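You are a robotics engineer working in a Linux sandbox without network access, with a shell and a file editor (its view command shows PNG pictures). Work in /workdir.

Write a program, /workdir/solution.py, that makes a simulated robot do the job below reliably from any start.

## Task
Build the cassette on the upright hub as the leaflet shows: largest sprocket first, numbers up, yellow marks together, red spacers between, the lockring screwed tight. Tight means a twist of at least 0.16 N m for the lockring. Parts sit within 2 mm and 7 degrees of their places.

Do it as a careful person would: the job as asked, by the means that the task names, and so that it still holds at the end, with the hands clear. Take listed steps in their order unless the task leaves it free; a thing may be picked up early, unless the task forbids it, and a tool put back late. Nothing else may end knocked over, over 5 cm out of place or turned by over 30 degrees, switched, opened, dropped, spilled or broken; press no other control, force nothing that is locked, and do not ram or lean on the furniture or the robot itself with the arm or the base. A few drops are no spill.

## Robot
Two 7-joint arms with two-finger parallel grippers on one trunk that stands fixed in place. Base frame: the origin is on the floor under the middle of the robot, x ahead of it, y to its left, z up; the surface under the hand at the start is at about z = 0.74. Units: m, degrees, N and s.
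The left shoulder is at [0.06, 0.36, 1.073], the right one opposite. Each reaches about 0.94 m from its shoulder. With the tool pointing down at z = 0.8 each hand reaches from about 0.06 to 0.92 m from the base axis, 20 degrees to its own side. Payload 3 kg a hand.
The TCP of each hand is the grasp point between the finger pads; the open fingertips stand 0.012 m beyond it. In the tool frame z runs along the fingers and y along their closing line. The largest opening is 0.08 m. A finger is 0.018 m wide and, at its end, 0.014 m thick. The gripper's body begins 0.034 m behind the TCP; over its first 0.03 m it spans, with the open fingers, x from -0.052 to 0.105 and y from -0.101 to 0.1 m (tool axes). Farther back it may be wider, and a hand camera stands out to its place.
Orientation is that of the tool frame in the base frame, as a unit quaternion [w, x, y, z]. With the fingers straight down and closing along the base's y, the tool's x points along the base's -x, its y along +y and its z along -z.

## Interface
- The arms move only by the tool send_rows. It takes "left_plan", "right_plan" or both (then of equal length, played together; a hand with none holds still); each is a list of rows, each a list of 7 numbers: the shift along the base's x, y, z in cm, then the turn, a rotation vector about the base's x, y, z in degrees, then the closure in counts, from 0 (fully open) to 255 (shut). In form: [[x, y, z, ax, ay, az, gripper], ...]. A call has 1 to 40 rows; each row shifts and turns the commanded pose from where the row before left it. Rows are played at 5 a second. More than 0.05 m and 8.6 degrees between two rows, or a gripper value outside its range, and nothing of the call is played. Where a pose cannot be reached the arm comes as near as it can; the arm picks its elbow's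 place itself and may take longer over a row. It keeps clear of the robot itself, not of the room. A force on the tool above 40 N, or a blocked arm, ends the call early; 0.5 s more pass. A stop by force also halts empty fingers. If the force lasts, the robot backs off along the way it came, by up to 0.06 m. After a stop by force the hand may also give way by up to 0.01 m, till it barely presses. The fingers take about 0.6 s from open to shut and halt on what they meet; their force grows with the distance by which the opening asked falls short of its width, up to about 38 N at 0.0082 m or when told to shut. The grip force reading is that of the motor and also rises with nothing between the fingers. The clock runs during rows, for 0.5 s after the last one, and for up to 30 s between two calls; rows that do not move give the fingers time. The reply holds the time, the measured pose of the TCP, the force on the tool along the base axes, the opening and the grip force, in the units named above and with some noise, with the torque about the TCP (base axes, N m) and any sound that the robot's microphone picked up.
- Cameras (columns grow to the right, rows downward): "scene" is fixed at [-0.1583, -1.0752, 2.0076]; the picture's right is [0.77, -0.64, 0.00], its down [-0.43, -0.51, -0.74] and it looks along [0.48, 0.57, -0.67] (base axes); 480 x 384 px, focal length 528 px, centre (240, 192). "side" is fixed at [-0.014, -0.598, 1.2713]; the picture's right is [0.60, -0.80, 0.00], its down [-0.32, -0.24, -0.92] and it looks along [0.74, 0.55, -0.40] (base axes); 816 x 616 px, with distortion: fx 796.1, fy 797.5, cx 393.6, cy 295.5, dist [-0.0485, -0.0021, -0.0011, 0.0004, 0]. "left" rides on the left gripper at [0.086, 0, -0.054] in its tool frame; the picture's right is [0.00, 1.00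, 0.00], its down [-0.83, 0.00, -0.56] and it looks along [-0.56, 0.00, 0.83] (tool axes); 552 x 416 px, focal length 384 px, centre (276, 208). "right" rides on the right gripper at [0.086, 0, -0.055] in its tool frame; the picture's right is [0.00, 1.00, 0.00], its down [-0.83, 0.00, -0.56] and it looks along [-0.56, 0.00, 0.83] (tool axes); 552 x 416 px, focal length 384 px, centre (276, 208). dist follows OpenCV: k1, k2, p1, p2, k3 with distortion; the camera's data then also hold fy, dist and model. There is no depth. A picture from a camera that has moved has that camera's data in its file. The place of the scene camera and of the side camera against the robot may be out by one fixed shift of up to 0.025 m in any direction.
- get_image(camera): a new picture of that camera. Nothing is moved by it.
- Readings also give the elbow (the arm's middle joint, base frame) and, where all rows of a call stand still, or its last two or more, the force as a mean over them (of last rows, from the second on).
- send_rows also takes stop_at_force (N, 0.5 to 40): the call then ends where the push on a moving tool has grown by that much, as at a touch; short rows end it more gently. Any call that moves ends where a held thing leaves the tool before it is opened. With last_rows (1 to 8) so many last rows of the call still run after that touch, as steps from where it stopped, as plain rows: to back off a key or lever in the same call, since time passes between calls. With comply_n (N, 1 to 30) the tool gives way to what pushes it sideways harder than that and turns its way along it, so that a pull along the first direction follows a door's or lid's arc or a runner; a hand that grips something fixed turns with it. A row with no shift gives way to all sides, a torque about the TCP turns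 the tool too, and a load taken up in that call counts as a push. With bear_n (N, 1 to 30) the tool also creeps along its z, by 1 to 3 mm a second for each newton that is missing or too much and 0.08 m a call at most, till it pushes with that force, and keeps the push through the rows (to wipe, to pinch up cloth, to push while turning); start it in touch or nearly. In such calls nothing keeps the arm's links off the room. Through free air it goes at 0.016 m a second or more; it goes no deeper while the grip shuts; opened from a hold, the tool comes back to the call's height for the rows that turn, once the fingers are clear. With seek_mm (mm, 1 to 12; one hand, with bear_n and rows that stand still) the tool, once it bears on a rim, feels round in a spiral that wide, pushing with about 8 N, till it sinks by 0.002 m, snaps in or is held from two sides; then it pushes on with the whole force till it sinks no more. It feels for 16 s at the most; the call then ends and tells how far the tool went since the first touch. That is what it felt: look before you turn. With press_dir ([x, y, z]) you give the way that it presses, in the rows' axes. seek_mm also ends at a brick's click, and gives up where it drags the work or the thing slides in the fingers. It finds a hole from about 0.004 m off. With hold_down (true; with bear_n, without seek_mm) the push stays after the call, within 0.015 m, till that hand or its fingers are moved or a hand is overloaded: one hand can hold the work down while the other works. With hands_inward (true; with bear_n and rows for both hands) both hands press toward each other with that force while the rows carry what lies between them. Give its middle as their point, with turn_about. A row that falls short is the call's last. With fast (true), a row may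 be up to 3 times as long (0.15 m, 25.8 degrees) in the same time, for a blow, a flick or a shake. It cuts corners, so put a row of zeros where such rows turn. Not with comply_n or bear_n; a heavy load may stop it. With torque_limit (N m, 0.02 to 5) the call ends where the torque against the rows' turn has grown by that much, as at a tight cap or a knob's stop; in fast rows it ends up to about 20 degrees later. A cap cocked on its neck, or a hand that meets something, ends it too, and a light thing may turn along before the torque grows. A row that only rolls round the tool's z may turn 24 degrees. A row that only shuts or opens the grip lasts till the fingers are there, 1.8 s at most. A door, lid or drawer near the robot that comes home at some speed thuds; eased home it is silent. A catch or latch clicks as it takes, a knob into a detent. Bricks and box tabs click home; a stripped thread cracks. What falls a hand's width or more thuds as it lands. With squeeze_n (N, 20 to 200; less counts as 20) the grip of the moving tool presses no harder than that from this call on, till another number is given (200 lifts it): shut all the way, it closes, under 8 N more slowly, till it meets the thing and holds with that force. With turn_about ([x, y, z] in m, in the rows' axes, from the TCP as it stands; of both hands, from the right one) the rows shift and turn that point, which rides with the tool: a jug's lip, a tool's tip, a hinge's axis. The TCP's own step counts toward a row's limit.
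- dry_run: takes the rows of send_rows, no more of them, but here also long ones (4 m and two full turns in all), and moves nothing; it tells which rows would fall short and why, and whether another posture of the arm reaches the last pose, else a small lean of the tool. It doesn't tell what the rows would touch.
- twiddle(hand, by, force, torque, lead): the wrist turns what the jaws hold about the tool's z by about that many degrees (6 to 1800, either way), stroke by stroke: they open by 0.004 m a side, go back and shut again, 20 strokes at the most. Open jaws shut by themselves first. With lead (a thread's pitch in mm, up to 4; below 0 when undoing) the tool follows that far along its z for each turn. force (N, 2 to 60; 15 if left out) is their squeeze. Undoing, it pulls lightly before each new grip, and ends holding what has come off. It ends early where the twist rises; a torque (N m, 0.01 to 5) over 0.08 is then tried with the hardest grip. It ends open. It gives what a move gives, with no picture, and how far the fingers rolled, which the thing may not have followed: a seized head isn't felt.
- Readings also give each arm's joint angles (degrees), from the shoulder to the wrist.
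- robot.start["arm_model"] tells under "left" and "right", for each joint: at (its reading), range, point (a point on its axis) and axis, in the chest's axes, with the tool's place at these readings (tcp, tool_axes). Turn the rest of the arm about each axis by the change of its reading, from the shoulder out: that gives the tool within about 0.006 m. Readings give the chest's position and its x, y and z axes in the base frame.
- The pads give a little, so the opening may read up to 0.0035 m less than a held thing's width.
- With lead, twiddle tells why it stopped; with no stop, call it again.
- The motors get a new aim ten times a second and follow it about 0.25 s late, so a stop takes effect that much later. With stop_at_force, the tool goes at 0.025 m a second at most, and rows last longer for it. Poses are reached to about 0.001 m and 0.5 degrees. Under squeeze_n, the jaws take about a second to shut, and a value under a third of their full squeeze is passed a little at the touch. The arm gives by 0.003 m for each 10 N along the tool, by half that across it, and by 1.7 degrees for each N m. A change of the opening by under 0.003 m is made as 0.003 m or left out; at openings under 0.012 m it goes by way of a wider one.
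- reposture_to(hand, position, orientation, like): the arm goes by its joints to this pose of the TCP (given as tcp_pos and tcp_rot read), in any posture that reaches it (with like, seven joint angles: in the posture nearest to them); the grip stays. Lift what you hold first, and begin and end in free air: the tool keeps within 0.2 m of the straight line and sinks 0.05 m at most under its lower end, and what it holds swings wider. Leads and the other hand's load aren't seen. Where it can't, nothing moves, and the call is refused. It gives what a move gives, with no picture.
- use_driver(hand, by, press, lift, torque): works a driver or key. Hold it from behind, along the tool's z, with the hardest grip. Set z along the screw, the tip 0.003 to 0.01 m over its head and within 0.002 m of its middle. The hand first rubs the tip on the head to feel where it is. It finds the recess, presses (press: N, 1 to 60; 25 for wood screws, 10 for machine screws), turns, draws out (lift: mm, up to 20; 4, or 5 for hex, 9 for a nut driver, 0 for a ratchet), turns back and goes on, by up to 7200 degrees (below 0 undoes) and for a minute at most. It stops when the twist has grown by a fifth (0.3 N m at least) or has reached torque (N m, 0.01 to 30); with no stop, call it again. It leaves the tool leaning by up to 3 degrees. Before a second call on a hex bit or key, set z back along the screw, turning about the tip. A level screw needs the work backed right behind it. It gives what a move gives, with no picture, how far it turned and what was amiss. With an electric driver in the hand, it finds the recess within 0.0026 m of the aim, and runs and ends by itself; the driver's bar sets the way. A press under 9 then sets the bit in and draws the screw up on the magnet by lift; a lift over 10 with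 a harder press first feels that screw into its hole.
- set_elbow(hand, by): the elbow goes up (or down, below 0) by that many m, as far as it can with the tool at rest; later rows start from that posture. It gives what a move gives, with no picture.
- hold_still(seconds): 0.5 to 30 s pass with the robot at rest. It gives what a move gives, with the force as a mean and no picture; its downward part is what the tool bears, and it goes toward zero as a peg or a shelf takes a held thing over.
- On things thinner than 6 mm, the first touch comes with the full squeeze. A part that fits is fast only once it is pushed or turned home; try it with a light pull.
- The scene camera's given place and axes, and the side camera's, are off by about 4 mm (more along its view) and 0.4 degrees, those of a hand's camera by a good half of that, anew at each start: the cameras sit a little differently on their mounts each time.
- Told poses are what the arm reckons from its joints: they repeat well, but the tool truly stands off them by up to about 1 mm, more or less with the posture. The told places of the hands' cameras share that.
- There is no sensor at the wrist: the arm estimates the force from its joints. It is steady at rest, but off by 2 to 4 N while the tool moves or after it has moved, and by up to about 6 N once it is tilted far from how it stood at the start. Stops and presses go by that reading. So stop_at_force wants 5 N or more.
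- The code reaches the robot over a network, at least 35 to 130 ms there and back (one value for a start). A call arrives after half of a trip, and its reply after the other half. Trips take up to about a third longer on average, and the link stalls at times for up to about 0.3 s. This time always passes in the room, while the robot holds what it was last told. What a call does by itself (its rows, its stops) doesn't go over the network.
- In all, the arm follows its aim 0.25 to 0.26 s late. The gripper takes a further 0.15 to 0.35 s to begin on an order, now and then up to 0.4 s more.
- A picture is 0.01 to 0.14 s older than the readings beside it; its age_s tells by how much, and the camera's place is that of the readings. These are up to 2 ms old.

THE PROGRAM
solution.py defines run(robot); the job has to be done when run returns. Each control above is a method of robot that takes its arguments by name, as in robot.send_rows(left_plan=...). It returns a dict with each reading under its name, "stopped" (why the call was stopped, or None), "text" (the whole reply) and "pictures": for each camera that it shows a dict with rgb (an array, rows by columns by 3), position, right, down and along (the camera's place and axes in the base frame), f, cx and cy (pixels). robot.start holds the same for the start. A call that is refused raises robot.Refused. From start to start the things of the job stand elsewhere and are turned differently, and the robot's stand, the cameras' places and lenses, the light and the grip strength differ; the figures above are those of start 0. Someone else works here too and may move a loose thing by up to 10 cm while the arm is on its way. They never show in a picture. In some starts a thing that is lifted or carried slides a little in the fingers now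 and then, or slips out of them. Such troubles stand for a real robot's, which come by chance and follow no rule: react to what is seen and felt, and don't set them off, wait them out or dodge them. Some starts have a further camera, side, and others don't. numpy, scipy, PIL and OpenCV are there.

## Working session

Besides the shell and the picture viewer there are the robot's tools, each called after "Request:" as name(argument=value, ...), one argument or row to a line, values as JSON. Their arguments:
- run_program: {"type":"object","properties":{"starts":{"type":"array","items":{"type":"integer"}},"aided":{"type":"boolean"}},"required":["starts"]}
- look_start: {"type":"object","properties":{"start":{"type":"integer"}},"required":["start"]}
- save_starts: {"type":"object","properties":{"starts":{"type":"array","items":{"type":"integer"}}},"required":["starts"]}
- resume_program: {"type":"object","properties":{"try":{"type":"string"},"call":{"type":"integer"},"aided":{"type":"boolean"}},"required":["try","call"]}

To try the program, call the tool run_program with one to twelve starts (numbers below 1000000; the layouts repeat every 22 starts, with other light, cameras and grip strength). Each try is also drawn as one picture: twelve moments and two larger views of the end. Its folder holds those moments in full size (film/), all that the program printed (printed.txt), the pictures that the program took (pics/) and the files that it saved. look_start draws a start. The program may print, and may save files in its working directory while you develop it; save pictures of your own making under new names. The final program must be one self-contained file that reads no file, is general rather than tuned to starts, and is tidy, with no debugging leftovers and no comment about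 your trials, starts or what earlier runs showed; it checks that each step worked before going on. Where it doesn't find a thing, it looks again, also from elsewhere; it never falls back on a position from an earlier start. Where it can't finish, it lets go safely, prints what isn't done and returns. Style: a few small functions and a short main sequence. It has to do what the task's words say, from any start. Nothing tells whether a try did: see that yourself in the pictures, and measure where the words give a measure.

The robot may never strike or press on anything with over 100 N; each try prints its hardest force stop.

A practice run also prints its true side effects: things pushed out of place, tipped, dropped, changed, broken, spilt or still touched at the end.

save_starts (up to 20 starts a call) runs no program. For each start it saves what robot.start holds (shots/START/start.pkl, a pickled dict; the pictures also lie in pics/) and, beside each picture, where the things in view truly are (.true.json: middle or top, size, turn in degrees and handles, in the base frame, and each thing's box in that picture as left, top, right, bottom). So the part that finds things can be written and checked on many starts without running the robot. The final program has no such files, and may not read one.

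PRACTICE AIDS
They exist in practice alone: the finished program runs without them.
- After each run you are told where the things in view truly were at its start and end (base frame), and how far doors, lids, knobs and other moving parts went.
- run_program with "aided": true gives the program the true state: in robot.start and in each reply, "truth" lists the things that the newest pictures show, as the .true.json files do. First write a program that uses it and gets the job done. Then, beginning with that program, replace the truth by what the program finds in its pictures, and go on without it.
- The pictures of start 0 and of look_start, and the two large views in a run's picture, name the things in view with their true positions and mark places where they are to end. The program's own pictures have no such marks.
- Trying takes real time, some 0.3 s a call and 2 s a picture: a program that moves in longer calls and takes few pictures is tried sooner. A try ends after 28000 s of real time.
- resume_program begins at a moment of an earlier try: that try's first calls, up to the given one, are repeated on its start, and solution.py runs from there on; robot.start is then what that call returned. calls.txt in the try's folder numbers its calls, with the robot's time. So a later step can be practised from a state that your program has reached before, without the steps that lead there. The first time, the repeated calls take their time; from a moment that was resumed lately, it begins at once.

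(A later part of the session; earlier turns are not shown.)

```bash
cd /workdir && cat src/d_find.py
```

```text
# ---------------------------------------------------------------- finding things

TABLE, MAT, POST = 0.74, 0.75, 0.774        # heights that the searches begin from
HUB_HEIGHT = 0.162
SURVEY_REACH = 0.27
COLLAR = 0.005                              # length of the lockring's thread


def spot(view, part, at):
    """All the places near `at` where the picture shows such a part lying level, with their quality."""
    for floor in (TABLE + COLLAR,) if part is LOCKRING else (POST, MAT):
        plane = Pose([at[0], at[1], floor + part.thickness])
        for _, guess in matches(view, part, plane, SURVEY_REACH, 6 if part is SPACER else 2):
            pose, quality = refine(view, part, guess, 0.001 if part is LOCKRING else 0.005, 4)
            if quality > (0.8 if part in SPROCKETS else 0.65) and pose.tilt < 8:
                yield quality, part, pose


def is_raised(pose):
    """Whether a part lies level with room for the fingertips under it, as on a post."""
    return pose.tilt < 7 and pose.at[2] > (MAT + POST) / 2


def is_plausible(pose):
    return pose.tilt < 75 and TABLE - 0.008 < pose.at[2] < POST + 0.03 and 0.53 < pose.at[0] < 0.98


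def spot_fallen(views, part, known):
    """Places apart from the known ones where the part may lie leaning, dull or half hidden, likeliest first."""
    hints = [(score, view, guess) for view, at in views
             for score, guess in matches(view, part, Pose([*at[:2], (MAT + POST) / 2]), SURVEY_REACH, 10 if part is SPACER else 5, 65)
             if is_plausible(guess) and is_new(part, guess, known)]
    fits = [measure(view, part, slants(guess.at), reach=0.03, play=0.01, lean=8)
            for _, view, guess in sorted(hints, key=lambda hint: -hint[0])[:12]]
    return [pose for _, pose in distinct((quality, part, pose) for pose, quality in fits if quality > 0.45 and is_plausible(pose))]


def is_new(part, pose, found):
    return all(apart(pose.at, other.at) > 0.025 for kind, other in found if kind.shade == part.shade)


def distinct(sightings):
    """The best of the sightings at each place, best first."""
    found = []
    for quality, part, pose in sorted(sightings, key=lambda sighting: -sighting[0]):
        if is_new(part, pose, found):
            found.append((part, pose))
    return found


def inspect(hand, part, pose):
    """Measures a part from close by: its pose, and whether it lies the right way up."""
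    from_mark = [hand.edgewise(tipping_direction(pose), pitch) for pitch in (90, 80, 70, 60) if part.is_wide]
    from_above = [downward(azimuth(pose.at - hand.shoulder), lean) for lean in (34, 22)]
    unmarked, twins = None, ()
    for distance, stances in ((0.17, from_mark + from_above), (0.28, from_above + hand.stances((30, 0), (60, 0))),
                              (0.28, hand.stances((180, 0), (140, 0), (100, 0))), (0.28, hand.stances((260, 0), (220, 0), (90, -10)))):
        view = hand.look_at(pose.at, distance, stances)
        if not view:
            continue
        if twins:
            log('twins', *[f'{sp(p)} {q:.2f}' for p, q in (refine(view, part, twin, 0.003, 0.01) for twin in twins)])
            return best_fit(refine(view, part, twin, 0.003, 0.01) for twin in twins)[0], True
        flat, aslant = (measure(view, part, planes, reach=0.035, play=0.006) for planes in ([Pose(pose.at)], slants(pose.at)))
        seen, quality = flat if flat[1] > aslant[1] - 0.05 else aslant
        log('inspect', part.name, seen, quality, part.yellowness(view, seen, [0]) if part in SPROCKETS else '')
        if quality > 0.6 and is_plausible(seen):
            if part not in SPROCKETS and seen.tilt > 7:     # a leaning ring looks the same in two poses
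                twins = seen, seen.turned((seen.at - view.at) / np.linalg.norm(seen.at - view.at), 180)
            elif part.shows_face(view, seen):
                return seen, True
            unmarked = seen if quality > 0.75 else unmarked
    if not unmarked:
        raise Setback(f'{part.name} is not where it was')
    return unmarked, False


def tipping_direction(pose):
    """From the mark across the sprocket, as far as an arm can push that way and a finger gets under the rim."""
    direction, lean = np.clip(azimuth(-pose.x), -50, 50), azimuth(pose.z)
    return direction if pose.tilt < 15 else lean + np.clip(wrap(direction - lean), -100, 100)


def along_row(pose, loose):
    """A spacer's pose, with x along the row in which it lies."""
    gaps = [other.at - pose.at for part, other in loose if part is SPACER and other is not pose]
    return pose.turned(pose.z, azimuth(min(gaps, key=np.linalg.norm)) - azimuth(pose.x)) if gaps else pose


def calibrate(hand, sprocket, pose):
    """Finds how the camera sits on the hand from pictures of one sprocket taken all round."""
    sightings = []
    for side, lean, distance in ((0, -10, 0.16), (0, 28, 0.14), (45, 10, 0.13), (90, -10, 0.14), (90, 25, 0.16),
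                                 (135, 10, 0.2), (175, 25, 0.14), (175, -10, 0.16), (90, 8, 0.22)):
        view = hand.look_at(pose.at, distance, hand.stances((side, lean)))
        seen, quality = measure(view, sprocket, [pose]) if view else (None, 0)
        if quality > 0.7:
            points, normals, offsets = find_edges(view, sprocket, seen, 1.5)
            good = np.abs(offsets) < 1
            sightings.append((view, seen.inv().place(points[good]), normals[good],
                              np.sum(view.project(points[good]) * normals[good], 1) + offsets[good]))

    def misfit(unknowns):
        plate = Pose(pose.at + unknowns[6:9], turn(UP, azimuth(pose.x) + np.degrees(unknowns[9])))
        for view, *_ in sightings:
            view.set_mount(unknowns[:6])
        return np.concatenate([np.sum(view.project(plate.place(points)) * normals, 1) + unknowns[10] - edges
                               for view, points, normals, edges in sightings])

    if len(sightings) < 7:
        return False
    fit = least_squares(misfit, np.zeros(11), loss='soft_l1', f_scale=0.3, x_scale=[1e-3] * 3 + [1e-2] * 3 + [1e-3] * 3 + [1e-2, 1])
    log('calibrate', hand.side, len(sightings), fit.x[:3] * 1000, np.degrees(fit.x[3:6]), np.percentile(np.abs(fit.fun), [50, 95]), (pose.at + fit.x[6:9]) * 1000)
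    if np.percentile(np.abs(fit.fun), 95) > 2:
        return False
    hand.mount = fit.x[:6]
    return True


def blue_plate(view, at):
    """The middle of the hub's blue stand, if the picture shows all of it."""
    points = Pose([at[0], at[1], TABLE + 0.006]).place(mm_grid(0.25))
    blue = view.sample('blue', points) * view.shows(points)
    mask = cv2.morphologyEx(np.uint8(blue > 0.65 * np.percentile(blue, 99.7)), cv2.MORPH_OPEN, np.ones((5, 5)))
    if not mask.any():
        return None
    (column, row), sides, _ = cv2.minAreaRect(cv2.findNonZero(mask))
    return points[round(row), round(column)] if np.allclose(sorted(sides), (80, 110), atol=15) else None


def crossing(views, points):
    """Where the lines of sight from the cameras to the points meet."""
    rays = [(point - view.at) / np.linalg.norm(point - view.at) for view, point in zip(views, points)]
    across = [np.eye(3) - np.outer(ray, ray) for ray in rays]
    return np.linalg.solve(sum(across), sum(matrix @ view.at for matrix, view in zip(across, views)))


def groove_azimuth(view, top):
    """The direction of the hub's yellow groove, from the yellow on its rim."""
    angles = np.arange(0, 360, 0.25)
    rim = top - UP * AXLE_RISE + heading(angles)[:, None] * np.linspace(0.015, 0.0158, 3)[:, None]
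    yellow = view.sample('yellow', rim).mean(1)
    log('groove', azimuth(heading(angles[yellow > yellow.max() / 2]).mean(0)), (yellow > yellow.max() / 2).sum() / 4, yellow.max())
    return azimuth(heading(angles[yellow > yellow.max() / 2]).mean(0))


def locate_hub(hand):
    """Measures the axle's end, with x toward the yellow groove, slantwise from several sides."""
    views, ends, guess = [], [], hand.hub.at
    for stances in ([(0, 5), (0, 12)], [(0, 58)], [(70, 0), (50, 10), (30, 10)], [(130, -8), (160, -8)], [(-20, 8), (-10, 15)]):
        view = hand.look_at(guess, 0.16, hand.stances(*stances))
        end, quality = measure(view, AXLE, [Pose(guess)], reach=0.025, play=0.001, lean=0.01) if view else (None, 0)
        log('axle', end and end.at * 1000, quality)
        if quality > 0.7:
            views.append(view)
            ends.append(end.at)
            guess = end.at
    if len(views) < 3:
        raise Setback('the end of the hub was not made out')
    grooves = [groove_azimuth(view, end) for view, end in zip(views, ends)]
    hand.hub = Pose(crossing(views, ends), turn(UP, grooves[0] + np.median(wrap(np.array(grooves) - grooves[0]))))
    log('hub', hand.hub)


class Bench:
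    """The two hands, where the loose parts were last seen, and what is on the hub."""

    def __init__(self, robot):
        self.hands = [Hand(robot, 'left'), Hand(robot, 'right')]
        self.loose, self.posts, self.stack, self.to_fit = [], [], [], list(ORDER)

    def other(self, hand):
        return self.hands[hand is self.hands[0]]

    @property
    def nearest(self):
        """The hand that has the shorter way to the hub."""
        return min(self.hands, key=lambda hand: np.linalg.norm(hand.hub.at - hand.shoulder))

    def clear_away(self):
        for hand in sorted(self.hands, key=lambda hand: bool(hand.way_back)):
            hand.clear_away()

    def hand_at(self, pose):
        return self.hands[int(pose.at[1] < 0)]

    def turn_to(self, hand):
        """The hand, once the other one is out of its way."""
        if apart(self.other(hand).aim.at, self.other(hand).home.at) > 0.02:
            self.other(hand).park()
        return hand

    def note_post(self, part, pose, play):
        """Remembers the post on which a part lies level, unless it is known as that of another."""
        others = [(kind, at) for kind, at in self.posts if kind is not part or apart(at, pose.at) > 0.03]
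        if pose.tilt < 5 and abs(pose.at[2] - part.thickness - POST) < play and all(apart(at, pose.at) > 0.03 for _, at in others):
            self.posts = [(part, pose.at)] + others

    def post_of(self, sprocket):
        return min(self.posts, key=lambda post: post[0] is not sprocket)[1]

    def on_post(self, pose, play=0.018):
        return any(apart(pose.at, post) < (play if pose.tilt < 8 else 0.03) for _, post in self.posts)

    def survey(self):
        """Looks over the whole table, each hand over its own half, for the parts that are still to be fitted."""
        views = []
        for hand in self.hands:
            for x, y in (0.8, 0.3), (0.66, 0.36), (0.66, 0.18), (0.72, 0.0):
                at = np.array([x, y * hand.outward, POST])
                views.append((hand.look_at(at, 0.34, hand.stances((0, 12), (0, 22), (0, 32))), at))
            hand.park()
        views = [(view, at) for view, at in views if view]
        found = distinct(each for view, at in views for part in {*self.to_fit, LOCKRING} for each in spot(view, part, at))
        self.loose = []
        for part, pose in found:
            if self.missing()[part]:
                self.loose.append((part, along_row(pose, found) if part is SPACER else pose))
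        return views

    def missing(self):
        return Counter(self.to_fit + [LOCKRING]) - Counter(part for part, _ in self.loose)

    def search(self):
        """A survey, and a close look at whatever may be one of the parts that it misses."""
        views = self.survey()
        log('survey missing', [part.name for part in self.missing()], [f'{p.name} {sp(q)}' for p, q in self.loose if not self.on_post(q)])
        for part in self.missing():
            for pose in spot_fallen(views, part, self.loose):
                if self.missing()[part]:
                    log(' suspect', part.name, pose)
                    with suppress(Setback):
                        seen, _ = inspect(self.hand_at(pose), part, pose)
                        if is_new(part, seen, self.loose):
                            self.loose.append((part, seen))
                    self.hand_at(pose).park()

    def prepare(self):
        """Finds the parts, the cameras' mounts and the hub."""
        for hand in self.hands:
            hand.park()
        stands = [stand for view, at in self.survey() if (stand := blue_plate(view, at)) is not None]
        if not stands:
            raise Setback('the hub was not found')
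        for hand in self.hands:
            hand.hub = Pose(np.r_[stands[0][:2], TABLE + HUB_HEIGHT])
            handy = hand.hub.at + [-0.08, 0.28 * hand.outward, 0]
            targets = sorted((item for item in self.loose if item[0] in SPROCKETS[:7]), key=lambda item: np.linalg.norm(item[1].at - handy))
            if not any(calibrate(hand, *target) for target in targets[:3]):
                raise Setback(f'the {hand.side} camera could not be measured')
            locate_hub(hand)
            hand.park()
        self.search()
        for part, pose in self.loose:
            self.note_post(part, pose, 0.012)
```

```bash
cd /workdir && cat src/e_pick.py
```

```text
# ---------------------------------------------------------------- taking parts

PINCH_DEPTH = 0.014
POST_WIDTH = 0.0388     # with a smaller opening the jaws bear on a spacer's post too


def tip_over(hand, sprocket, pose):
    """Pushes the marked side up and over with one finger, till the far side rests on the mat."""
    ahead, opening = heading(tipping_direction(pose)), 0.055 if pose.tilt < 8 else 0.075
    rim = pose.at - pose.z * sprocket.thickness - (ahead - pose.z * (ahead @ pose.z)) * sprocket.radius
    touch = hand.lean_out(Pose(rim, hand.edgewise(azimuth(ahead), 72)) @ Pose([0, hand.outward * opening / 2, -0.001]), rim)
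    if not touch:
        raise Setback(f'{sprocket.name} is out of reach')
    hand.opening = opening
    behind = touch - ahead * 0.004
    hand.go(*hand.approach(behind + UP * 0.04), behind + UP * 0.016)
    hand.touch(behind)
    behind = hand.aim
    for forward, up in (0.005, 0), (0.007, 0.006), (0.012, 0.01), (0.016, 0.012), (0.008, 0.02):
        hand.move(behind + ahead * forward + UP * up, step=0.002)
    hand.go(behind + ahead * 0.008 + UP * 0.06)


def swing_up(hand, sprocket, pose):
    """How the fingers follow a leaning sprocket's high rim as it swings up on its foot into line with them.

    Gives the tool's poses, the opening that the first needs, and the sprocket's pose in the hand at the last.
    """
    ahead = heading(azimuth(pose.z))
    uphill = sin(pose.tilt) * UP - cos(pose.tilt) * ahead
    foot, hinge = pose.at - pose.z * sprocket.thickness - uphill * sprocket.radius, np.cross(UP, ahead)
    angles, path = np.linspace(PINCH_PITCH - pose.tilt, 0, 5), []
    gaps = (PINCH_DEPTH * sin(angles) + sprocket.thickness) / cos(angles)
    for angle, gap in zip(angles[0] - angles, gaps):
        rim = Pose(foot + turn(hinge, angle).apply(2 * sprocket.radius * uphill), hand.edgewise(azimuth(ahead), PINCH_PITCH))
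        path.append(rim @ Pose([0, hand.outward * gap / 2, PINCH_DEPTH - FINGERTIP]))
    return path, gaps[0] + 0.008, path[-1].inv() @ pose.turned(hinge, angles[0], foot)


def pinch(hand, sprocket, pose):
    """Takes a leaning sprocket by its faces; gives its pose in the hand."""
    path, hand.opening, hold = swing_up(hand, sprocket, pose)
    above = path[0] - path[0].z * 0.05
    hand.go(*hand.approach(above), path[0] - path[0].z * 0.02)
    hand.move(path[0], step=0.004)
    hand.grip(0, squeeze_n=20)
    hand.way_back, hand.least_width = path[::-1], 0.0005
    hand.move(*path[1:], step=0.003)
    hand.go(path[-1] + UP * 0.03, step=0.01, squeeze_n=200)
    log('  width', hand.width)
    if hand.width > 0.004:
        raise Setback(f'{sprocket.name} did not come with the hand')
    return hold


def level(pose):
    return Pose(pose.at, turn(UP, azimuth(pose.x)))


def grips(part, lean):
    """The sides, counted from the part's x, from which it lies well in the jaws, and the depth of the fingertips."""
    if isinstance(part, Sprocket):
        return np.r_[126:247:20, -54:67:20], 0.0035
    return np.arange(0, 360, 45), 0.0047 + 0.00015 * lean


def plan_grip(bench, hand, part, pose, most_lean):
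    """A grip across the part, leaning as little as it can, that suits both its place and the hub."""
    away, mark = azimuth(hand.hub.at - hand.shoulder), azimuth(hand.hub.x)
    for lean in range(0, most_lean + 1, 3):
        sides, depth = grips(part, lean)
        for side in sorted(sides, key=lambda side: abs(wrap(side + mark - away - 20 * hand.outward))):
            slant = lean * np.sign(cos(side + mark - away))
            grip = Pose(-UP * part.thickness / 2, downward(side, slant)) @ Pose(UP * (depth - part.thickness / 2 - FINGERTIP))
            pick, place = level(pose) @ grip, hand.hub @ grip
            free = is_raised(pose) or not (hand.times_tried(pick) or in_fingers(pick, obstacles(bench), 2 * part.radius + 0.016).any())
            if free and hand.can_roll(pick) and hand.clears_hub(pick) and hand.reaches(*hand.route(pick), *hand.route(place - UP * 0.03, pick)):
                log('grip', part.name, 'side', round(wrap(side + mark)), 'lean', slant)
                return grip
    return None


def straddle(hand, goal, width, tilt=0, up=UP):
    """Lowers the open jaws round a part; with little room, one finger first finds its side."""
    if abs(hand.opening - width) > 0.004:
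        hand.go(goal + up * 0.012, step=0.02)
    else:
        finger, aside = goal.place([0, hand.opening / 2, FINGERTIP]), goal.y * (0.002 + 0.004 * sin(tilt))
        aslant = goal.turned(goal.x, 5 + min(tilt / 4, 8), finger)
        hand.go(aslant + aside + up * (0.012 + 0.02 * sin(tilt)), step=0.02)
        hand.touch(aslant + aside)
        goal, higher = goal - goal.y * 0.0012, (hand.aim.at - aslant.at) @ up
        hand.move(hand.aim - aside - goal.y * 0.0012, step=0.001)
        hand.move(goal + up * higher, step=0.002)
    hand.touch(goal)
    log('  miss', (hand.pose.at - goal.at) * 1000)
    if (hand.pose.at - goal.at) @ up > 0.007:
        hand.tried.append(goal)
        raise Setback('something is in the way of the fingers')


def take_across(hand, part, pose, grip):
    """Picks a part up by its rim, turning a little each time that the jaws meet its post; gives its pose in the hand."""
    wide = hand.opening = min(2 * part.radius + 0.016, WIDE_OPEN)
    hand.go(*hand.route(level(pose) @ grip + UP * 0.05))
    pose, quality = measure(hand.look(), part, [pose], reach=0.02, play=0.0003 if part is LOCKRING else 0.003)
    log('take', part.name, pose, quality)
    if quality < 0.4 or pose.tilt > 8:
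        raise Setback(f'{part.name} is not where it was')
    for twist in (0, 22, -11, 11) if part is SPACER else (0,):
        pose = level(pose).turned(UP, twist)
        straddle(hand, pose @ grip, 2 * part.radius)
        hold = hand.pose.inv() @ pose
        hand.shut()
        log('  gripped', hand.width)
        if hand.width > (POST_WIDTH if part is SPACER else 2 * part.radius - 0.005):
            hand.lift(UP * 0.03)
            return hold - [0, hold.at[1], 0]
        hand.grip(wide)
    hand.tried.append(pose @ grip)
    raise Setback(f'{part.name} is not between the fingers')


# ---------------------------------------------------------------- parts that have fallen

PEG_TOP, POST_RADIUS = 0.78, 0.019
SPLINE_TIPS = 0.0138    # radius at which a flat finger meets the wall of a sprocket's bore


def obstacles(bench):
    """Points on the posts, the mats round them, the loose parts, and the hub with its stand."""
    patch, hub = mm_grid(0.048)[::8, ::8].reshape(-1, 3) + UP * (TABLE + MAT) / 2, bench.nearest.hub.at
    post = np.vstack([patch, circle(0.008) + UP * PEG_TOP, circle(POST_RADIUS) + UP * PEG_TOP])
    fixed = [post + at * [1, 1, 0] for _, at in bench.posts] + [patch * [0.8, 1.1, 1] + hub * [1, 1, 0], hub + circle(SPLINE_RADIUS)]
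    return np.vstack(fixed + [pose.place(circle(part.radius)) for part, pose in bench.loose])


def grip_width(part):
    return part.radius - SPLINE_TIPS if part.is_wide else 2 * part.radius


def fallen_grips(part, pose):
    """Tool poses that close along a level diameter: across the part or, if it is wide, on one wall."""
    offset, lines = 0, heading(azimuth(pose.z) + np.arange(0, 360, 22.5))
    depth = 0.0035 + 0.007 * sin(pose.tilt) * (part in SPROCKETS)       # the outermost tooth may lie downhill
    if part.is_wide:
        offset, lines = (SPLINE_TIPS + part.radius) / 2, pose.rot.apply(heading(90 + np.arange(part.teeth) * 360 / part.teeth))
    for line in azimuth(lines.T):
        if abs(heading(line) @ pose.z) * grip_width(part) > 0.004:
            continue
        middle = pose.at - pose.z * part.thickness / 2 + heading(line) * offset
        for side in line - 90, line + 90:
            for lean in range(-32, 41, 8):
                low_corner = np.sign(lean) * max(0, 0.009 - part.thickness / 2 / max(sin(abs(lean)), 1e-3))
                tool = Pose(middle - UP * depth, downward(side, lean)) @ Pose([low_corner, 0, -FINGERTIP])
                if -tool.z @ pose.z > cos(45 if part.is_wide else 60):
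                    yield tool


def reach_for(bench, hand, part, pose, goal):
    """Brings the fingers to a fallen part, by a grip that is free and suits the part's goal too; tells whether there is one."""
    points, is_thin = obstacles(bench), part is not LOCKRING and hand.opening > 0

    def is_awkward(tool):
        return in_fingers(tool, points, hand.opening).any() or pose.tilt < 6 and tool.tilt < 170

    def drawback(tool):
        there = goal @ pose.inv() @ tool
        hits = 5 * (in_fingers(tool, points, hand.opening) | in_body(tool, points)).sum() + 200 * (not hand.clears_hub(there))
        stretch = 200 * apart(there.at, hand.shoulder) + 15 * (not hand.can_roll(there))
        lean = 3 * (180 - tool.tilt) * (is_thin and pose.tilt < 4) + 40 * tool.z @ (UP + pose.z * part.is_wide)
        return hits + stretch + lean + 20 * hand.times_tried(tool)

    slides_well = is_thin and pose.at[2] < MAT + 0.001
    for tool in sorted((tool for tool in fallen_grips(part, pose) if not (slides_well and is_awkward(tool))), key=drawback):
        way_in = *hand.route(tool + tool.z * min(0.15, TRAVEL_HEIGHT - tool.at[2]) / tool.z[2]), tool - tool.z * 0.03
        if hand.can_roll(tool) and hand.clears_hub(tool) and hand.reaches(*way_in, tool):
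            log('fallen grip', tool, 'hits', in_fingers(tool, points, hand.opening).sum(), in_body(tool, points).sum())
            hand.tried.append(tool)
            hand.go(*way_in[:-1])
            hand.go(way_in[-1], step=0.01, stop_at_force=15)
            straddle(hand, tool, grip_width(part), pose.tilt)
            return True
    return False


def take_fallen(bench, hand, part, pose, goal):
    """Picks a part up however it lies and takes it clear of the cassette; gives its pose in the hand, or None."""
    width = grip_width(part)
    hand.opening = min(width + (0.007 if part.is_wide else 0.012), WIDE_OPEN)
    if not reach_for(bench, hand, part, pose, goal):
        return None
    hold = hand.pose.inv() @ pose
    hand.shut()
    log('  gripped', hand.width, width)
    on_post = part is SPACER and bench.on_post(level(pose), 0.015) and hand.width < POST_WIDTH
    if on_post or abs(hand.width - width) > (0.009 if part.is_wide else 0.005):
        hand.release(width + 0.012, 0.06)
        raise Setback(f'{part.name} is not between the fingers')
    hand.lift(-hand.aim.z * 0.06)
    if is_plausible(pose):
        lacking = 0.1 + part.radius - apart((hand.aim @ hold).at, hand.hub.at)
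        hand.go(hand.aim + heading(azimuth(pose.at - hand.hub.at)) * max(0, lacking))
    return hold


def drag(bench, hand, part, pose):
    """Draws a part by its bore a stretch toward the bare table, round what is in its way; gives its new pose."""
    sag, points = part.radius * sin(pose.tilt), obstacles(bench)
    goal, points = bare_place(bench, part, points), points[points[:, 2] > pose.at[2] - sag - 0.003]

    def drawback(way):
        overlaps = [max(0, part.radius - apart(pose.at + share * way, points).min()) for share in (0.4, 0.7, 1)]
        return apart(pose.at + way, goal) + 3 * sum(overlaps)

    way, bore = min(circle(0.05), key=drawback), Pose(pose.at + pose.z * [0.012, 0.012, 0])
    log('drag', way * 1000)
    hand.opening = 0
    if not reach_for(bench, hand, SPACER, bore, bore + way):
        raise Setback(f'{part.name} is out of reach')
    hand.touch(hand.aim - UP * sag)
    start = hand.aim
    hand.move(start + way, step=0.004, stop_at_force=10)
    pose = level(pose) + 0.85 * (hand.aim.at - start.at) - UP * sag
    hand.move(hand.aim - hand.aim.z * 0.15)
    return pose


def set_down(hand, tool, girth):
    """Lowers what is held till it is borne, and lets it go."""
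    hand.carry(tool + UP * 0.02, girth)
    hand.touch(tool - UP * 0.006)
    log('  set down', (hand.pose.at - tool.at) * 1000)
    hand.release(hand.width + 0.012, 0.05)


def bare_place(bench, part, taken):
    """The place for the part on the table in front of the hub that is farthest from the taken points."""
    x, y, _ = bench.nearest.hub.at
    places = product(x - np.linspace(0.14, 0.21 - part.radius, 3), y + np.linspace(-0.06, 0.06, 13), [TABLE + part.thickness])
    return max(map(np.array, places), key=lambda at: apart(at, taken).min())


def turn_inward(hand, gap):
    """Points the hand at the other one, this far short of the middle; gives the poses that lead back."""
    at = hand.hub.at + [-0.14, gap * hand.outward, 0.09]
    upright, inward = (Pose(at, downward(90 * hand.outward, lean)) for lean in (0, -90))
    hand.go(*hand.route(upright), inward)
    return inward, upright


def hand_over(giver, taker, part, hold):
    """Passes a part to the other hand, which takes it from its other face; gives its pose in that hand."""
    taker.opening = min(2 * part.radius + 0.016, WIDE_OPEN)
    offer, upright = turn_inward(giver, 0)
    takers_way = turn_inward(taker, 0.15)
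    pose = (giver.pose @ hold + offer.z * part.thickness).turned(offer.y, 180) + (taker.hub.at - giver.hub.at)
    take = Pose(pose.at, frame(UP * giver.outward, -offer.z)) @ Pose(UP * (0.008 - FINGERTIP))
    taker.go(take - take.z * 0.06)
    log('  handover', giver.reading[giver.side + '_joint angles'], taker.reading[taker.side + '_joint angles']); taker.look()
    straddle(taker, take, 2 * part.radius, up=-take.z)
    taker.shut()
    log('  taken', taker.width); taker.look()
    if taker.width < 2 * part.radius - 0.005:
        taker.release(0, 0.1)
        raise Setback(f'{part.name} was not handed over')
    taker.way_back, taker.least_width = giver.way_back, giver.least_width
    giver.release(2 * part.radius + 0.016, 0.08)
    giver.move(upright - offer.z * 0.25)
    giver.park()
    taker.go(*(Pose(take.at, step.rot) for step in takers_way))
    return take.inv() @ pose


def lay_flat(bench, hand, part, pose, face_up):
    """Moves a fallen narrow part to the bare table, turning it over if need be; gives its new pose."""
    place = bare_place(bench, part, np.vstack([obstacles(bench), pose.place(circle(0.01))]))
    hold = take_fallen(bench, hand, part, pose, pose)
    if not hold:
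        return drag(bench, hand, part, pose)
    if not face_up and hold.tilt > 175:
        hand, hold = bench.other(hand), hand_over(hand, bench.other(hand), part, hold)
    tool = Pose(place, downward(180 * hand.outward, 0))
    set_down(hand, tool - tool.rot.apply(hold.at) + UP * part.radius * sin((tool @ hold).tilt), part.radius)
    return Pose(place, level(tool @ hold).rot)


def return_to_post(bench, hand, sprocket, pose):
    """Sets a fallen wide sprocket on its post, so far off centre that it tips away from its mark; gives its new pose."""
    post = bench.post_of(sprocket)
    goal = Pose([post[0], post[1], PEG_TOP + sprocket.thickness], turn(UP, 180))
    hold = take_fallen(bench, hand, sprocket, pose, goal)
    if not hold:
        return drag(bench, hand, sprocket, pose)
    for twist in sorted(range(-180, 180, 30), key=abs):
        place = goal.turned(UP, twist) + heading(np.clip(twist, -30, 30)) * 0.009
        tool = hand.lean_out(place @ hold.inv(), place.at)
        if tool:
            log('  to post, twist', twist, tool)
            set_down(hand, tool, 1.7 * sprocket.radius)
            return place
    raise Setback(f'the post of {sprocket.name} is out of reach')


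def lay_down(bench, hand, sprocket, hold, face_up):
    """Lays a pinched sprocket on the bare table, its numbers up; gives its new pose."""
    place, fingers = bare_place(bench, sprocket, obstacles(bench)), hand.edgewise(0, PINCH_PITCH)
    middle = place + sprocket.radius * (heading(0) - fingers.apply(UP))
    tool = Pose(middle - fingers.apply(hold.at), fingers)
    hand.go(*hand.route(tool + UP * 0.06))
    if not face_up:
        hand.go(tool.turned(tool.z, -90 * hand.outward) + UP * 0.06)
        tool = tool.turned(tool.z, 180)
    hand.go(tool + UP * 0.06, tool + UP * 0.02, step=0.02)
    hand.touch(tool - UP * 0.001)
    hand.release(0.03, 0.05)
    return Pose(place, level(tool @ hold).rot)


def can_pinch(bench, hand, sprocket, pose):
    """Whether the sprocket leans so that the hand gets at its high rim."""
    (tool, *rest), opening, _ = swing_up(hand, sprocket, pose)
    free = bench.on_post(pose) or not in_fingers(tool, obstacles(bench), opening - 0.004).any()
    return pose.tilt > 15 and abs(azimuth(pose.z)) < 85 and free and hand.can_roll(tool) and hand.clears_hub(tool) and hand.reaches(*hand.route(tool), *rest)


def take_wide(bench, hand, sprocket, pose):
    """Picks up a sprocket that is too wide for the jaws by its faces, at its mark; gives its pose in the hand."""
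    for _ in range(12):
        pose, face_up = inspect(hand, sprocket, pose)
        bench.note_post(sprocket, pose, 0.0035)
        if can_pinch(bench, hand, sprocket, pose):
            hold = pinch(hand, sprocket, pose)
            log('  mark off', azimuth(hold.inv().at), face_up)
            if face_up and abs(azimuth(hold.inv().at)) < 20:
                return hold
            pose = lay_down(bench, hand, sprocket, hold, face_up)
        elif bench.on_post(pose):
            tip_over(hand, sprocket, pose)
        else:
            pose = return_to_post(bench, hand, sprocket, pose)
    raise Setback(f'{sprocket.name} cannot be taken by its mark')


def take_narrow(bench, part, pose):
    """Picks a part up across its diameter; gives the hand that has it, and its pose in that hand."""
    for _ in range(8):
        hand = bench.turn_to(bench.hand_at(pose))
        undisturbed = part is SPACER and pose.tilt < 7 and bench.on_post(pose, 0.006)
        pose, face_up = inspect(hand, part, pose) if is_plausible(pose) and not undisturbed else (pose, True)
        if not isinstance(part, Sprocket):
            pose = pose.turned(pose.z, 45 * round(wrap(azimuth(hand.hub.x) - azimuth(pose.x)) / 45))
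        if face_up and pose.tilt < 7 and is_plausible(pose):
            if part is LOCKRING:
                pose = level(pose) + UP * (TABLE + COLLAR + part.thickness - pose.at[2])
            taker, most_lean = (hand, 21) if is_raised(pose) else (bench.turn_to(bench.nearest), 3)
            if grip := plan_grip(bench, taker, part, pose, most_lean):
                return taker, take_across(taker, part, pose, grip)
        pose = lay_flat(bench, bench.turn_to(hand), part, pose, face_up)
    raise Setback(f'{part.name} does not come to lie where it can be taken')
```

```bash
cd /workdir && cat src/f_fit.py src/g_main.py src/z_dev.py; cat mk.py x5.py x12.py; cat l3.sh
```

```text
# ---------------------------------------------------------------- building the stack

FINGER_THICKNESS = 0.014
WRIST_OVER = [45, 48, -12, 100, -135, 60, 70]       # joint angles with the wrist above a level tool


def seat_height(stack):
    """The height of the top of these parts on the hub, from the axle's end."""
    return sum(part.thickness for part in stack) - FIRST_SEAT


def hub_in(view, eyes):
    """The hub's pose as this picture has it."""
    end, quality = measure(view, AXLE, [eyes.hub], reach=0.003, play=0.0002, lean=0.01)
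    return Pose(end.at, eyes.hub.rot) if quality > 0.6 else eyes.hub


def sight(eyes, hand, part, hold):
    """Measures the held part and the axle in one picture: the part's pose in the hand, the hub's pose, the quality."""
    view, expected = eyes.look(), hand.pose @ hold
    pose, quality = follow(view, part, [expected.turned(hand.pose.y, angle) for angle in (0, -7, 7)], 0.015)
    if quality < 0.55:
        slid = [expected.turned(hand.pose.y, pivot).turned(expected.z, twist) + hand.pose.rot.apply([x, y, 0])
                for pivot, twist, x, y in product(range(-16, 17, 8), (-6, 0, 6), (-0.003, 0, 0.003), (-0.002, 0, 0.002))]
        pose, quality = best_fit([(pose, quality)] + [refine(view, part, guess, 0.003, 4) for guess in slid])
    hub = hub_in(view, eyes)
    log('  sight rel', (pose.at - hub.at) * 1000, 'yaw', round(wrap(azimuth(pose.x) - azimuth(eyes.hub.x)), 1), 'tilt', round(pose.tilt, 1), round(azimuth(pose.z)), round(quality, 2), 'moved', (expected.inv() @ pose).at * 1000)
    return hand.pose.inv() @ pose, hub, quality


def centre(eyes, hand, part, hold, height):
    """Brings the held part level over the hub, mark to groove, its top at this height."""
    for _ in range(4):
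        hold, hub, quality = sight(eyes, hand, part, hold)
        if quality < 0.3 or not hand.way_back:
            raise Setback(f'{part.name} is not in the hand')
        error = (hub + UP * height).inv() @ hand.pose @ hold
        if np.hypot(*error.at[:2]) < 0.0006 and abs(error.at[2]) < 0.002 and error.rot.magnitude() < 0.025:
            break
        hand.go((hub + UP * height) @ hold.inv(), step=0.004)
    return hold, hub


def thread_on(eyes, hand, part, hold, release):
    """Lowers the held part onto the splines till its top is at the height `release`."""
    on_rim = part.thickness - AXLE_RISE
    through = max(on_rim - 0.003, release + 0.0008)
    for attempt in range(7):
        hold, hub = centre(eyes, hand, part, hold, on_rim + 0.002)
        hand.move((hub + UP * (through - 0.002)) @ hold.inv(), step=0.002, stop_at_force=10)
        reached, quality = hub.inv() @ hand.pose @ hold, 1
        if attempt and reached.at[2] > through:
            hand.seek(3)
            seen, hub, quality = sight(eyes, hand, part, hold)
            reached = hub.inv() @ hand.pose @ seen
        log('  reached', reached, 'release', release)
        if reached.at[2] < through and reached.tilt < 5 and quality > 0.35:
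            hand.move(hand.pose - UP * (reached.at[2] - release), step=0.004, stop_at_force=10)
            return
        hand.move(hand.pose + UP * (on_rim + 0.004 - reached.at[2]), (hub + UP * (on_rim + 0.004)) @ hold.inv(), step=0.004)
    raise Setback(f'{part.name} does not go onto the splines')


def watch_hub(eyes, distance):
    view = eyes.look_at(eyes.hub.at, distance, eyes.stances((0, 10), (0, 16), (30, 10), (60, -5), (0, 25)))
    if not view:
        raise Setback('the hub cannot be watched')
    return view


def put_on_by_faces(bench, hand, sprocket, hold):
    """Threads a pinched sprocket on under the other hand's camera, and draws the fingers out sideways."""
    eyes = bench.other(hand)
    goal = (eyes.hub + UP * 0.012) @ hold.inv()
    beside, low = hand.beside_hub(hand.edgewise(0, PINCH_PITCH)), PEG_TOP + 2 * sprocket.radius * sin(PINCH_PITCH) + 0.02
    hand.go(at_least(hand.aim, low), Pose([*beside.at[:2], low], beside.rot), beside, step=0.02)
    if not hand.reposture(hand.beside_hub(hand.edgewise(0, 0)), WRIST_OVER):
        raise Setback(f'{sprocket.name} could not be brought level')
    hand.go(goal + UP * 0.02, goal)
    watch_hub(eyes, 0.2)
    room = FINGER_THICKNESS + 0.004 - SPACER.thickness if bench.stack else 0.001
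    thread_on(eyes, hand, sprocket, hold, seat_height(bench.stack + [sprocket]) + room)
    hand.release(0.006, 0.06)
    eyes.park()


def put_on_across(bench, hand, part, hold):
    """Threads a part on under the hand's own camera and lets it go just over its seat."""
    hand.carry((hand.hub + UP * (part.thickness + 0.004)) @ hold.inv(), part.radius)
    grip = hold.inv()
    corner = FINGERTIP * -grip.z[2] + 0.009 * abs(grip.x[2]) - grip.at[2]
    below = part.thickness + SPACER.thickness * (part is not SPACER)
    thread_on(hand, hand, part, hold, seat_height(bench.stack + [part]) + max(0, corner - below + 0.0005))
    hand.release(2 * part.radius + 0.008, 0)
    hand.move(hand.aim + UP * 0.05, step=0.01)


def on_hub(hand, part, seat):
    """Looks for the part on the hub: its pose as seen from its seat, and the quality of the fit."""
    view = watch_hub(hand, 0.16)
    seat = hub_in(view, hand) + UP * seat
    rises = np.arange(0, hand.hub.at[2] - seat.at[2] + 0.006, 0.004)
    planes = [seat] + [seat.turned(heading(side), tilt) for tilt in (10, 20) for side in range(0, 360, 450 // tilt)]
    pose, quality = follow(view, part, [plane + UP * rise for rise in rises for plane in planes], 0.004)
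    log('SEAT', part.name, (pose.at - seat.at) * 1000, 'yaw', round(wrap(azimuth(pose.x) - azimuth(seat.x)), 1), 'tilt', round(pose.tilt, 1), round(azimuth(pose.z)), round(quality, 2))
    return seat.inv() @ pose, quality


def press(hand, direction, height, opening):
    """Straddles the hub along this azimuth and presses down; gives the tool's pose as it bears."""
    side = (hand.outward * (direction + 90) + 10) % 180 - 10
    over = Pose(hand.hub.at + UP * FINGERTIP, hand.stances((side, 0))[0])
    hand.opening = opening
    hand.go(*hand.route(over + UP * 0.025))
    hand.go(over + UP * 0.015)
    hand.touch(over + UP * (height - 0.007))
    bearing = over + UP * (hand.pose.at[2] - over.at[2])
    log('  pressed', (bearing.at[2] - over.at[2] - height) * 1000)
    hand.release(opening + 0.006, 0.05)
    return bearing


def settle(bench, part):
    """Sees that the part lies on its seat, and presses it home if it hangs on the splines."""
    hand, seat = bench.nearest, seat_height(bench.stack + [part])
    for attempt in range(4):
        error, quality = on_hub(hand, part, seat)
        if quality > 0.45 and -0.004 < error.at[2] < 0.0015 and (part is SPACER or error.tilt < 4 and abs(azimuth(error.x)) < 5):
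            return hand.park()
        press(hand, azimuth(hand.hub.x) + azimuth(error.z) + 20 * attempt, seat, 2 * SPLINE_RADIUS + 0.003)
    raise Setback(f'{part.name} does not lie on its seat')


def choose(bench, part):
    """A loose part of this kind: one that has fallen first, else one on the side that is farther from the hub."""
    poses = [pose for kind, pose in bench.loose if kind is part]
    if not poses:
        raise Setback(f'{part.name} was not found')
    pose = min(poses, key=lambda pose: (is_raised(pose), bench.hand_at(pose) is bench.nearest))
    log('=====', part.name, pose)
    bench.loose.remove((part, pose))
    return pose


def is_threaded(part, error, quality):
    """Whether a part, as `on_hub` has measured it, is in line with the hub."""
    centred = np.hypot(*error.at[:2]) < (0.005 if part is LOCKRING else 0.003)
    return quality > 0.6 and centred and (part not in SPROCKETS or abs(azimuth(error.x)) < 5)


def is_on_hub(bench, part, look):
    """Whether a part that is nowhere on the table is on the hub already; one that lies astray there counts as loose."""
    if not bench.missing()[part]:
        return False
    hand, seat = bench.nearest, seat_height(bench.stack + [part])
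    threaded = is_threaded(part, *on_hub(hand, look, seat))
    if not threaded:
        view = watch_hub(hand, 0.2)
        planes = [plane for height in np.linspace(seat, 0.008, 4) for plane in slants(hand.hub.at + UP * height)]
        pose, quality = best_fit(measure(view, look, [plane for plane in planes if plane.tilt < steepest], reach, play=0.006, lean=8)
                                 for steepest, reach in ((25, 0.011), (50, 0.05)))
        log('astray', hand.hub.inv() @ pose, quality)
        if quality > 0.6:
            bench.loose.append((part, pose))
    hand.park()
    return threaded


def fit(bench, part):
    """Puts a sprocket or a spacer on the stack."""
    if not is_on_hub(bench, part, part):
        pose = choose(bench, part)
        if part.is_wide:
            hand = bench.hand_at(Pose(bench.post_of(part)))
            put_on_by_faces(bench, hand, part, take_wide(bench, hand, part, pose))
        else:
            hand, hold = take_narrow(bench, part, pose)
            put_on_across(bench, hand, part, hold)
        hand.park()
    settle(bench, part)
    bench.stack.append(bench.to_fit.pop(0))


# ---------------------------------------------------------------- the lockring

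TIGHT = 0.25        # N m
THREAD_PITCH = 0.001


def press_stack(bench):
    """Presses the stack together; gives the tool's pose with the fingertips on the last sprocket."""
    hand = bench.nearest
    floor = press(hand, 30 * hand.outward, seat_height(bench.stack), 0.042)
    hand.park()
    return floor


def set_lockring(bench):
    """Stands the lockring on the hub's thread."""
    hand, hold = take_narrow(bench, LOCKRING, choose(bench, LOCKRING))
    hand.carry((hand.hub + UP * 0.018) @ hold.inv(), LOCKRING.radius)
    hand.go((hand.hub + UP * 0.014) @ hold.inv())
    hand.touch(hand.hub @ hold.inv())
    log('ring', hand.hub.inv() @ hand.pose @ hold)
    if (hand.pose @ hold).at[2] > hand.hub.at[2] + 0.0088:
        hand.seek(4)
    hand.release(0.05, 0.05)


def tighten(bench, floor):
    """Screws the lockring down turn by turn, the fingertips always just clear of the last sprocket."""
    hand, seat = bench.nearest, seat_height(bench.stack + [LOCKRING])
    if not is_on_hub(bench, LOCKRING, LOCKRING_ON_STEEL):
        set_lockring(bench)
    error, quality = on_hub(bench.turn_to(hand), LOCKRING_ON_STEEL, seat)
    if not is_threaded(LOCKRING, error, quality):
        raise Setback('the lockring does not stand on the thread')
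    hand.opening = 0.05
    hand.go(*hand.route(floor + UP * 0.03))
    for turns in range(10):
        height = max(0.0024, error.at[2] - turns * THREAD_PITCH)
        hand.grip(0.048)
        hand.go(floor + UP * height, step=0.005)
        stop = hand.twiddle(by=360, force=20, torque=TIGHT, lead=1000 * THREAD_PITCH if height > 0.0032 else 0.05)
        log('TW', height, (hand.pose.at - floor.at) * 1000, stop)
        if stop:
            break
    hand.release(0.05, 0.05)
    error, quality = on_hub(hand, LOCKRING_ON_STEEL, seat)
    if 'torque asked' not in stop or quality < 0.5 or error.at[2] > 0.0015:
        raise Setback('the lockring is not tight')
    hand.park()


# ---------------------------------------------------------------- the job

def persist(bench, step, *arguments):
    """Does a step; after a setback it clears the hands away, looks round and tries again."""
    for _ in range(4):
        try:
            return step(bench, *arguments)
        except Setback as setback:
            log('SETBACK', setback); [hand.look() for hand in bench.hands]
            print(f'Trying again: {setback}')
            bench.clear_away()
            bench.search()
    return step(bench, *arguments)


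def run(robot):
    bench = Bench(robot)
    try:
        persist(bench, Bench.prepare)
        for part in ORDER:
            persist(bench, fit, part)
        floor = persist(bench, press_stack)
        persist(bench, tighten, floor)
    except Setback as setback:
        missing = [part.name for part in bench.to_fit] + ['tight lockring']
        print(f'Stopped: {setback}. Not done: {", ".join(missing)}.')
        with suppress(Setback):
            bench.clear_away()
import pickle,base64
np.set_printoptions(suppress=True,linewidth=170,precision=2)
shots={};TRUTH=[None];NCALL=[0];LOG=open('log.txt','w')
def sp(p): return f"{(p.at*1000).round(2)} yaw {azimuth(p.x):.1f} tilt {p.tilt:.1f}@{azimuth(p.z):.0f}"
def log(*a): print(*[sp(x) if isinstance(x,Pose) else round(float(x),4) if isinstance(x,float) else x for x in a],file=LOG,flush=True)
def look(self):
    r=self.robot.get_image(camera=self.side);pic=r['pictures'][self.side];TRUTH[0]=r.get('truth')
    shots[len(shots)]=dict(pic,rgb=None,jpg=cv2.imencode('.png',pic['rgb'])[1],mount=self.mount.copy(),side=self.side,hub=pk(self.hub),tool=pk(self.pose));LOG.write(f'[{len(shots)-1}]')
    return View(pic,self.mount,self.hub)
Hand.look=look
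def log_call(self,o):
    l=self.reading;k=self.side;t=l['text']
    if k=='left' and l['left_elbow'][1]>ELBOW[0]: ELBOW[:]=l['left_elbow'][1],l['left_elbow'],self.pose.at.round(3)
    odd=l['stopped'] or ('short' in t and t[max(0,t.index('short')-40):][:80].replace('\n',' '))
    if 'sound' in t.lower(): log('   SOUND',t[t.lower().index('sound'):][:100].replace('\n',' '))
    if odd or VERBOSE or 'seek_mm' in o: log(f"   {k} t={l['clock']} {(self.pose.at*1000).round(1)} F{l[k+'_wrist_force']} w{self.width} {'SEEK' if 'seek_mm' in o else ''} {l.get(f'the {k} tool went since the first touch','')} {(odd or '').split('; the commanded pose')[0].replace('the force on the tool changed by as much as was asked','FORCE')}")
def log_miss(self,goal,whole):
    miss=goal.inv()@self.pose
    if whole and (np.linalg.norm(miss.at)>.002 or miss.rot.magnitude()>.025): log('   MISS',self.side,(self.pose.at-goal.at)*1000,np.degrees(miss.rot.magnitude()),self.pose.at*1000)
VERBOSE=False;ELBOW=[0]
park0=Hand.park
def park(self):
    park0(self)
    if self.side=='left': log('   ELBOW',*ELBOW[1:],'home',self.reading['left_elbow'],np.subtract(self.reading['left_joint angles'],self.home_joints).round());ELBOW[:]=[0]
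Hand.park=park
def save(): pickle.dump(shots,open('shots.pkl','wb'))
PARTS={p.name:p for p in SPROCKETS+[SPACER,LOCKRING]}
def pk(p): return p and (p.at,p.rot.as_quat())
def up(p): return p and Pose(p[0],Rotation.from_quat(p[1]))
def dump(b,name):
    log('STATE',name,'clock',max(h.reading['clock'] for h in b.hands))
    pickle.dump(dict(hands=[(h.mount,pk(h.hub),h.home_joints,h.opening) for h in b.hands],loose=[(k.name,pk(p)) for k,p in b.loose],stack=[k.name for k in b.stack]),open(f'state_{name}.pkl','wb'))
def restore(b,s):
    s=pickle.loads(base64.b64decode(s))
    for h,(m,hub,j,o) in zip(b.hands,s['hands']): h.mount,h.hub,h.home_joints,h.opening=m,up(hub),j,o
    b.loose=[(PARTS[k],up(p)) for k,p in s['loose']];b.stack=[PARTS[k] for k in s['stack']]
import sys,glob,base64,re
s=''.join(open(f).read() for f in sorted(glob.glob('src/[a-y]_*.py')))+open('src/z_dev.py').read()+open(sys.argv[1]).read()
st=None
if len(sys.argv)>2:
    d=glob.glob(f'runs/{sys.argv[2]}*')[0];st=base64.b64encode(open(f'{d}/state_{sys.argv[3]}.pkl','rb').read())
    t=re.search(rf'STATE {sys.argv[3]} clock (\S+)',open(d+'/log.txt').read())[1];print(d,'clock',t)
    L=open(d+'/calls.txt').read().splitlines();print(*[l[:100] for l in L if t in l[:40]][:3],sep='\n')
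open('solution.py','w').write(s+f'\nSTATE={st!r}\n');compile(s,'s','exec')

job=run
def run(robot):
    try: job(robot);log('END')
    finally: save()

def run(robot):
    b=Bench(robot)
    try:
        persist(b,Bench.prepare)
        for part in SPROCKETS[5:7]+[LOCKRING]:
            pose=choose(b,part);hand=b.turn_to(b.hand_at(pose))
            try:
                pose,_=inspect(hand,part,pose)
                log('DROP flip')
                pose=lay_flat(b,hand,part,pose,False)
            except Setback as e:
                log('SETBACK',e);[h.look() for h in b.hands];b.clear_away();b.search();continue
            b.loose.append((part,pose))
            if part is LOCKRING:
                persist(b,set_lockring);on_hub(b.turn_to(b.nearest),LOCKRING_ON_STEEL,seat_height(ORDER+[LOCKRING]))
            else:
                b.to_fit.remove(part);b.to_fit.insert(0,part);persist(b,fit,part)
        log('END')
    except Setback as e: log('GAVE UP',e)
    finally: save()
sh l2.sh $1 130 | awk '/DROP|left the tool|SETBACK|GAVE/{f=1} f{print} /SEAT/{ if (f && $NF>0.5 && ($5+0)<2) f=0 }' | grep -v "^grip\|^SLIP\|did not finish\|^ suspect\|inspect.* 0\.[0-5][0-9]* \(\[.*\)\?$" | sed -E 's/\[\.\.\]survey missing (\[[^]]*\]).*/miss \1/; s/stopped in row [0-9]* \([a-z]* hand\): //' | cut -c1-100
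```

```bash
cd /workdir && awk '/DROP/{f=1} f' runs/055_start3/log.txt | grep -v "ELBOW\|suspect\|sight\|survey" | cut -c1-200 | head -40; cat runs/055_start3/printed.txt; awk '/DROP/{f=1} f' runs/055_start2/log.txt | grep -v "ELBOW\|suspect\|sight\|survey" | cut -c1-200 | head -34
```

```text
DROP flip
fallen grip [709.08 363.77 784.99] yaw 30.4 tilt 180.0@0 hits 0 0
  miss [ 0.03 -0.4  -0.09]
  gripped 0.077 0.0779
   left t=245.7 [708.2 364.4 804.3] F[0.1, -2.0, -2.4] w0.067   stopped in row 5 (left hand): the held thing left the tool
SLIP [708.2 364.4 804.3] yaw 30.3 tilt 179.7@-11
SETBACK the left hand did not finish its move
===== sprocket 16 [ 717.99 -248.29  775.63] yaw 146.1 tilt 0.1@-40
[52]inspect sprocket 16 [ 717.65 -248.1   776.24] yaw 146.1 tilt 0.3@178 1.0 [90.57]
DROP flip
fallen grip [ 717.66 -248.1   783.9 ] yaw 87.7 tilt 180.0@0 hits 0 0
  miss [ 0.34 -0.1   0.8 ]
  gripped 0.0697 0.0699
   right t=339.5 [ 717.9 -249.   801.1] F[0.5, 0.0, -0.7] w0.048   stopped in row 5 (right hand): the held thing left the tool
SLIP [ 717.9 -249.   801.1] yaw 87.4 tilt 179.8@89
SETBACK the right hand did not finish its move
===== lockring [637.23  85.77 748.32] yaw 0.0 tilt 2.9@157
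[63]inspect lockring [635.48  85.68 745.66] yaw -0.0 tilt 4.3@-143 0.9167 
  lettering 0.93345547
DROP flip
fallen grip [635.6   85.77 752.17] yaw 172.2 tilt 180.0@0 hits 0 0
  miss [-0.1  -0.17  0.33]
  gripped 0.0392 0.0404
  handover [27.7, 28.9, -22.3, 115.7, 103.1, 93.3, -141.4] [-10.2, 35.0, 32.1, 109.4, 92.2, 65.8, -53.2]
[64]  miss [-0.14 -0.25  0.84]
  taken 0.039
   right t=491.1 [578.2 125.  754. ] F[-0.4, -0.5, 0.9] w0.0388   stopped in row 11 (right hand): FORCE
  set down [1.19 0.29 4.32]
===== lockring [577.01 124.71 744.  ] yaw -82.1 tilt 0.0@0
[66]inspect lockring [574.23 124.15 743.76] yaw -0.2 tilt 6.7@-122 0.9333 
  lettering 0.23079666
[67]inspect lockring [574.23 123.98 739.16] yaw -0.0 tilt 0.2@-110 0.9333 
  lettering 0.141007
[68]inspect lockring [580.55 124.54 736.32] yaw -0.0 tilt 2.3@4 0.9833 
  lettering 0.13467231
[69]inspect lockring [575.63 132.83 732.94] yaw -0.0 tilt 1.8@66 0.9667 
  lettering 0.12559266
fallen grip [575.61 132.77 739.44] yaw -158.9 tilt 180.0@0 hits 0 0
   left t=536.7 [576.2 131.8 756.7] F[0.3, -0.9, 1.1] w0.0521   stopped in row 2 (left hand): the force on the tool passed its limit at 40 N (the readings are from after the stop)
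SETBACK stopped in row 2 (left hand): the force on the tool passed its limit at 40 N (the readings are from after the stop); the commanded pose is now the measured one
A part has slipped from the left hand
A part has slipped from the right hand
Trying again: stopped in row 2 (left hand): the force on the tool passed its limit at 40 N (the readings are from after the stop); the commanded pose is now the measured one
Trying again: something is in the way of the fingers
Trying again: something is in the way of the fingers
Trying again: something is in the way of the fingers
DROP flip
fallen grip [740.33 234.62 783.59] yaw 103.8 tilt 180.0@0 hits 0 0
  miss [ 0.14 -0.74 -0.59]
  gripped 0.0773 0.0779
  handover [14.3, 30.4, 4.4, 109.7, 102.7, 76.5, -142.3] [-3.5, 28.0, 12.1, 114.8, 92.4, 81.0, -52.8]
[42]  miss [-0.14  0.35  0.54]
  taken 0.0766
   right t=304.3 [596.5  -3.9 752.6] F[-0.1, -1.2, -0.1] w0.0766   stopped in row 11 (right hand): FORCE
  set down [0.01 0.07 6.56]
===== sprocket 18 [596.49  -3.97 741.6 ] yaw 153.3 tilt 0.0@0
[44]inspect sprocket 18 [595.31  -4.16 742.29] yaw 5.6 tilt 0.2@99 1.0 [0.]
[45]inspect sprocket 18 [595.11  -4.37 742.64] yaw 5.6 tilt 0.5@130 1.0 [0.]
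[46]inspect sprocket 18 [595.2   -4.22 741.9 ] yaw 5.6 tilt 0.2@-44 1.0 [0.]
[47]inspect sprocket 18 [595.16  -3.92 742.23] yaw 5.7 tilt 0.2@135 1.0 [0.]
fallen grip [595.16  -3.92 749.9 ] yaw -89.8 tilt 180.0@-0 hits 0 0
   MISS right [0.16 0.33 3.52] 0.4257 [592.1  -3.6 756.9]
   MISS right [-2.65  0.72  3.02] 1.1132 [592.5  -3.2 756.4]
   MISS right [1.94 0.52 2.7 ] 0.2667 [598.3  -3.4 752.6]
   MISS right [2.04 0.42 2.6 ] 0.2903 [598.4  -3.5 752.5]
  miss [2.04 0.42 2.6 ]
   right t=363.2 [598.7  -3.1 752.6] F[0.2, 0.1, -0.1] w0.0777   stopped in row 1 (right hand): the force on the tool passed its limit at 40 N (the readings are from after the stop)
  gripped 0.0771 0.0779
   MISS right [2.44 0.32 2.4 ] 0.4343 [598.8  -3.6 812.3]
  handover [26.6, 29.5, -12.9, 112.3, 105.9, 85.0, -141.2] [2.9, 27.7, 8.2, 114.7, 95.7, 80.9, -53.0]
[48]  miss [-0.01 -0.06  0.35]
  taken 0.0773
[49]   left t=420.5 [596.5 -54.1 761.5] F[-0.1, -0.3, 0.8] w0.0773   stopped in row 6 (left hand): FORCE
  set down [ 0.01 -0.13 15.51]
[50]inspect sprocket 18 [599.38 -53.62 747.71] yaw 157.2 tilt 8.4@96 1.0 [150.79]
drag [ 0. 50.  0.]
fallen grip [599.19 -51.88 754.93] yaw 157.5 tilt 180.0@0 hits 0 0
   MISS right [ 1.31 -1.52  0.47] 0.1155 [600.5 -53.4 905.4]
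  miss [-0.09 -0.12  1.87]
   MISS right [0.11 0.38 3.15] 0.1273 [599.3 -51.5 752.4]
```

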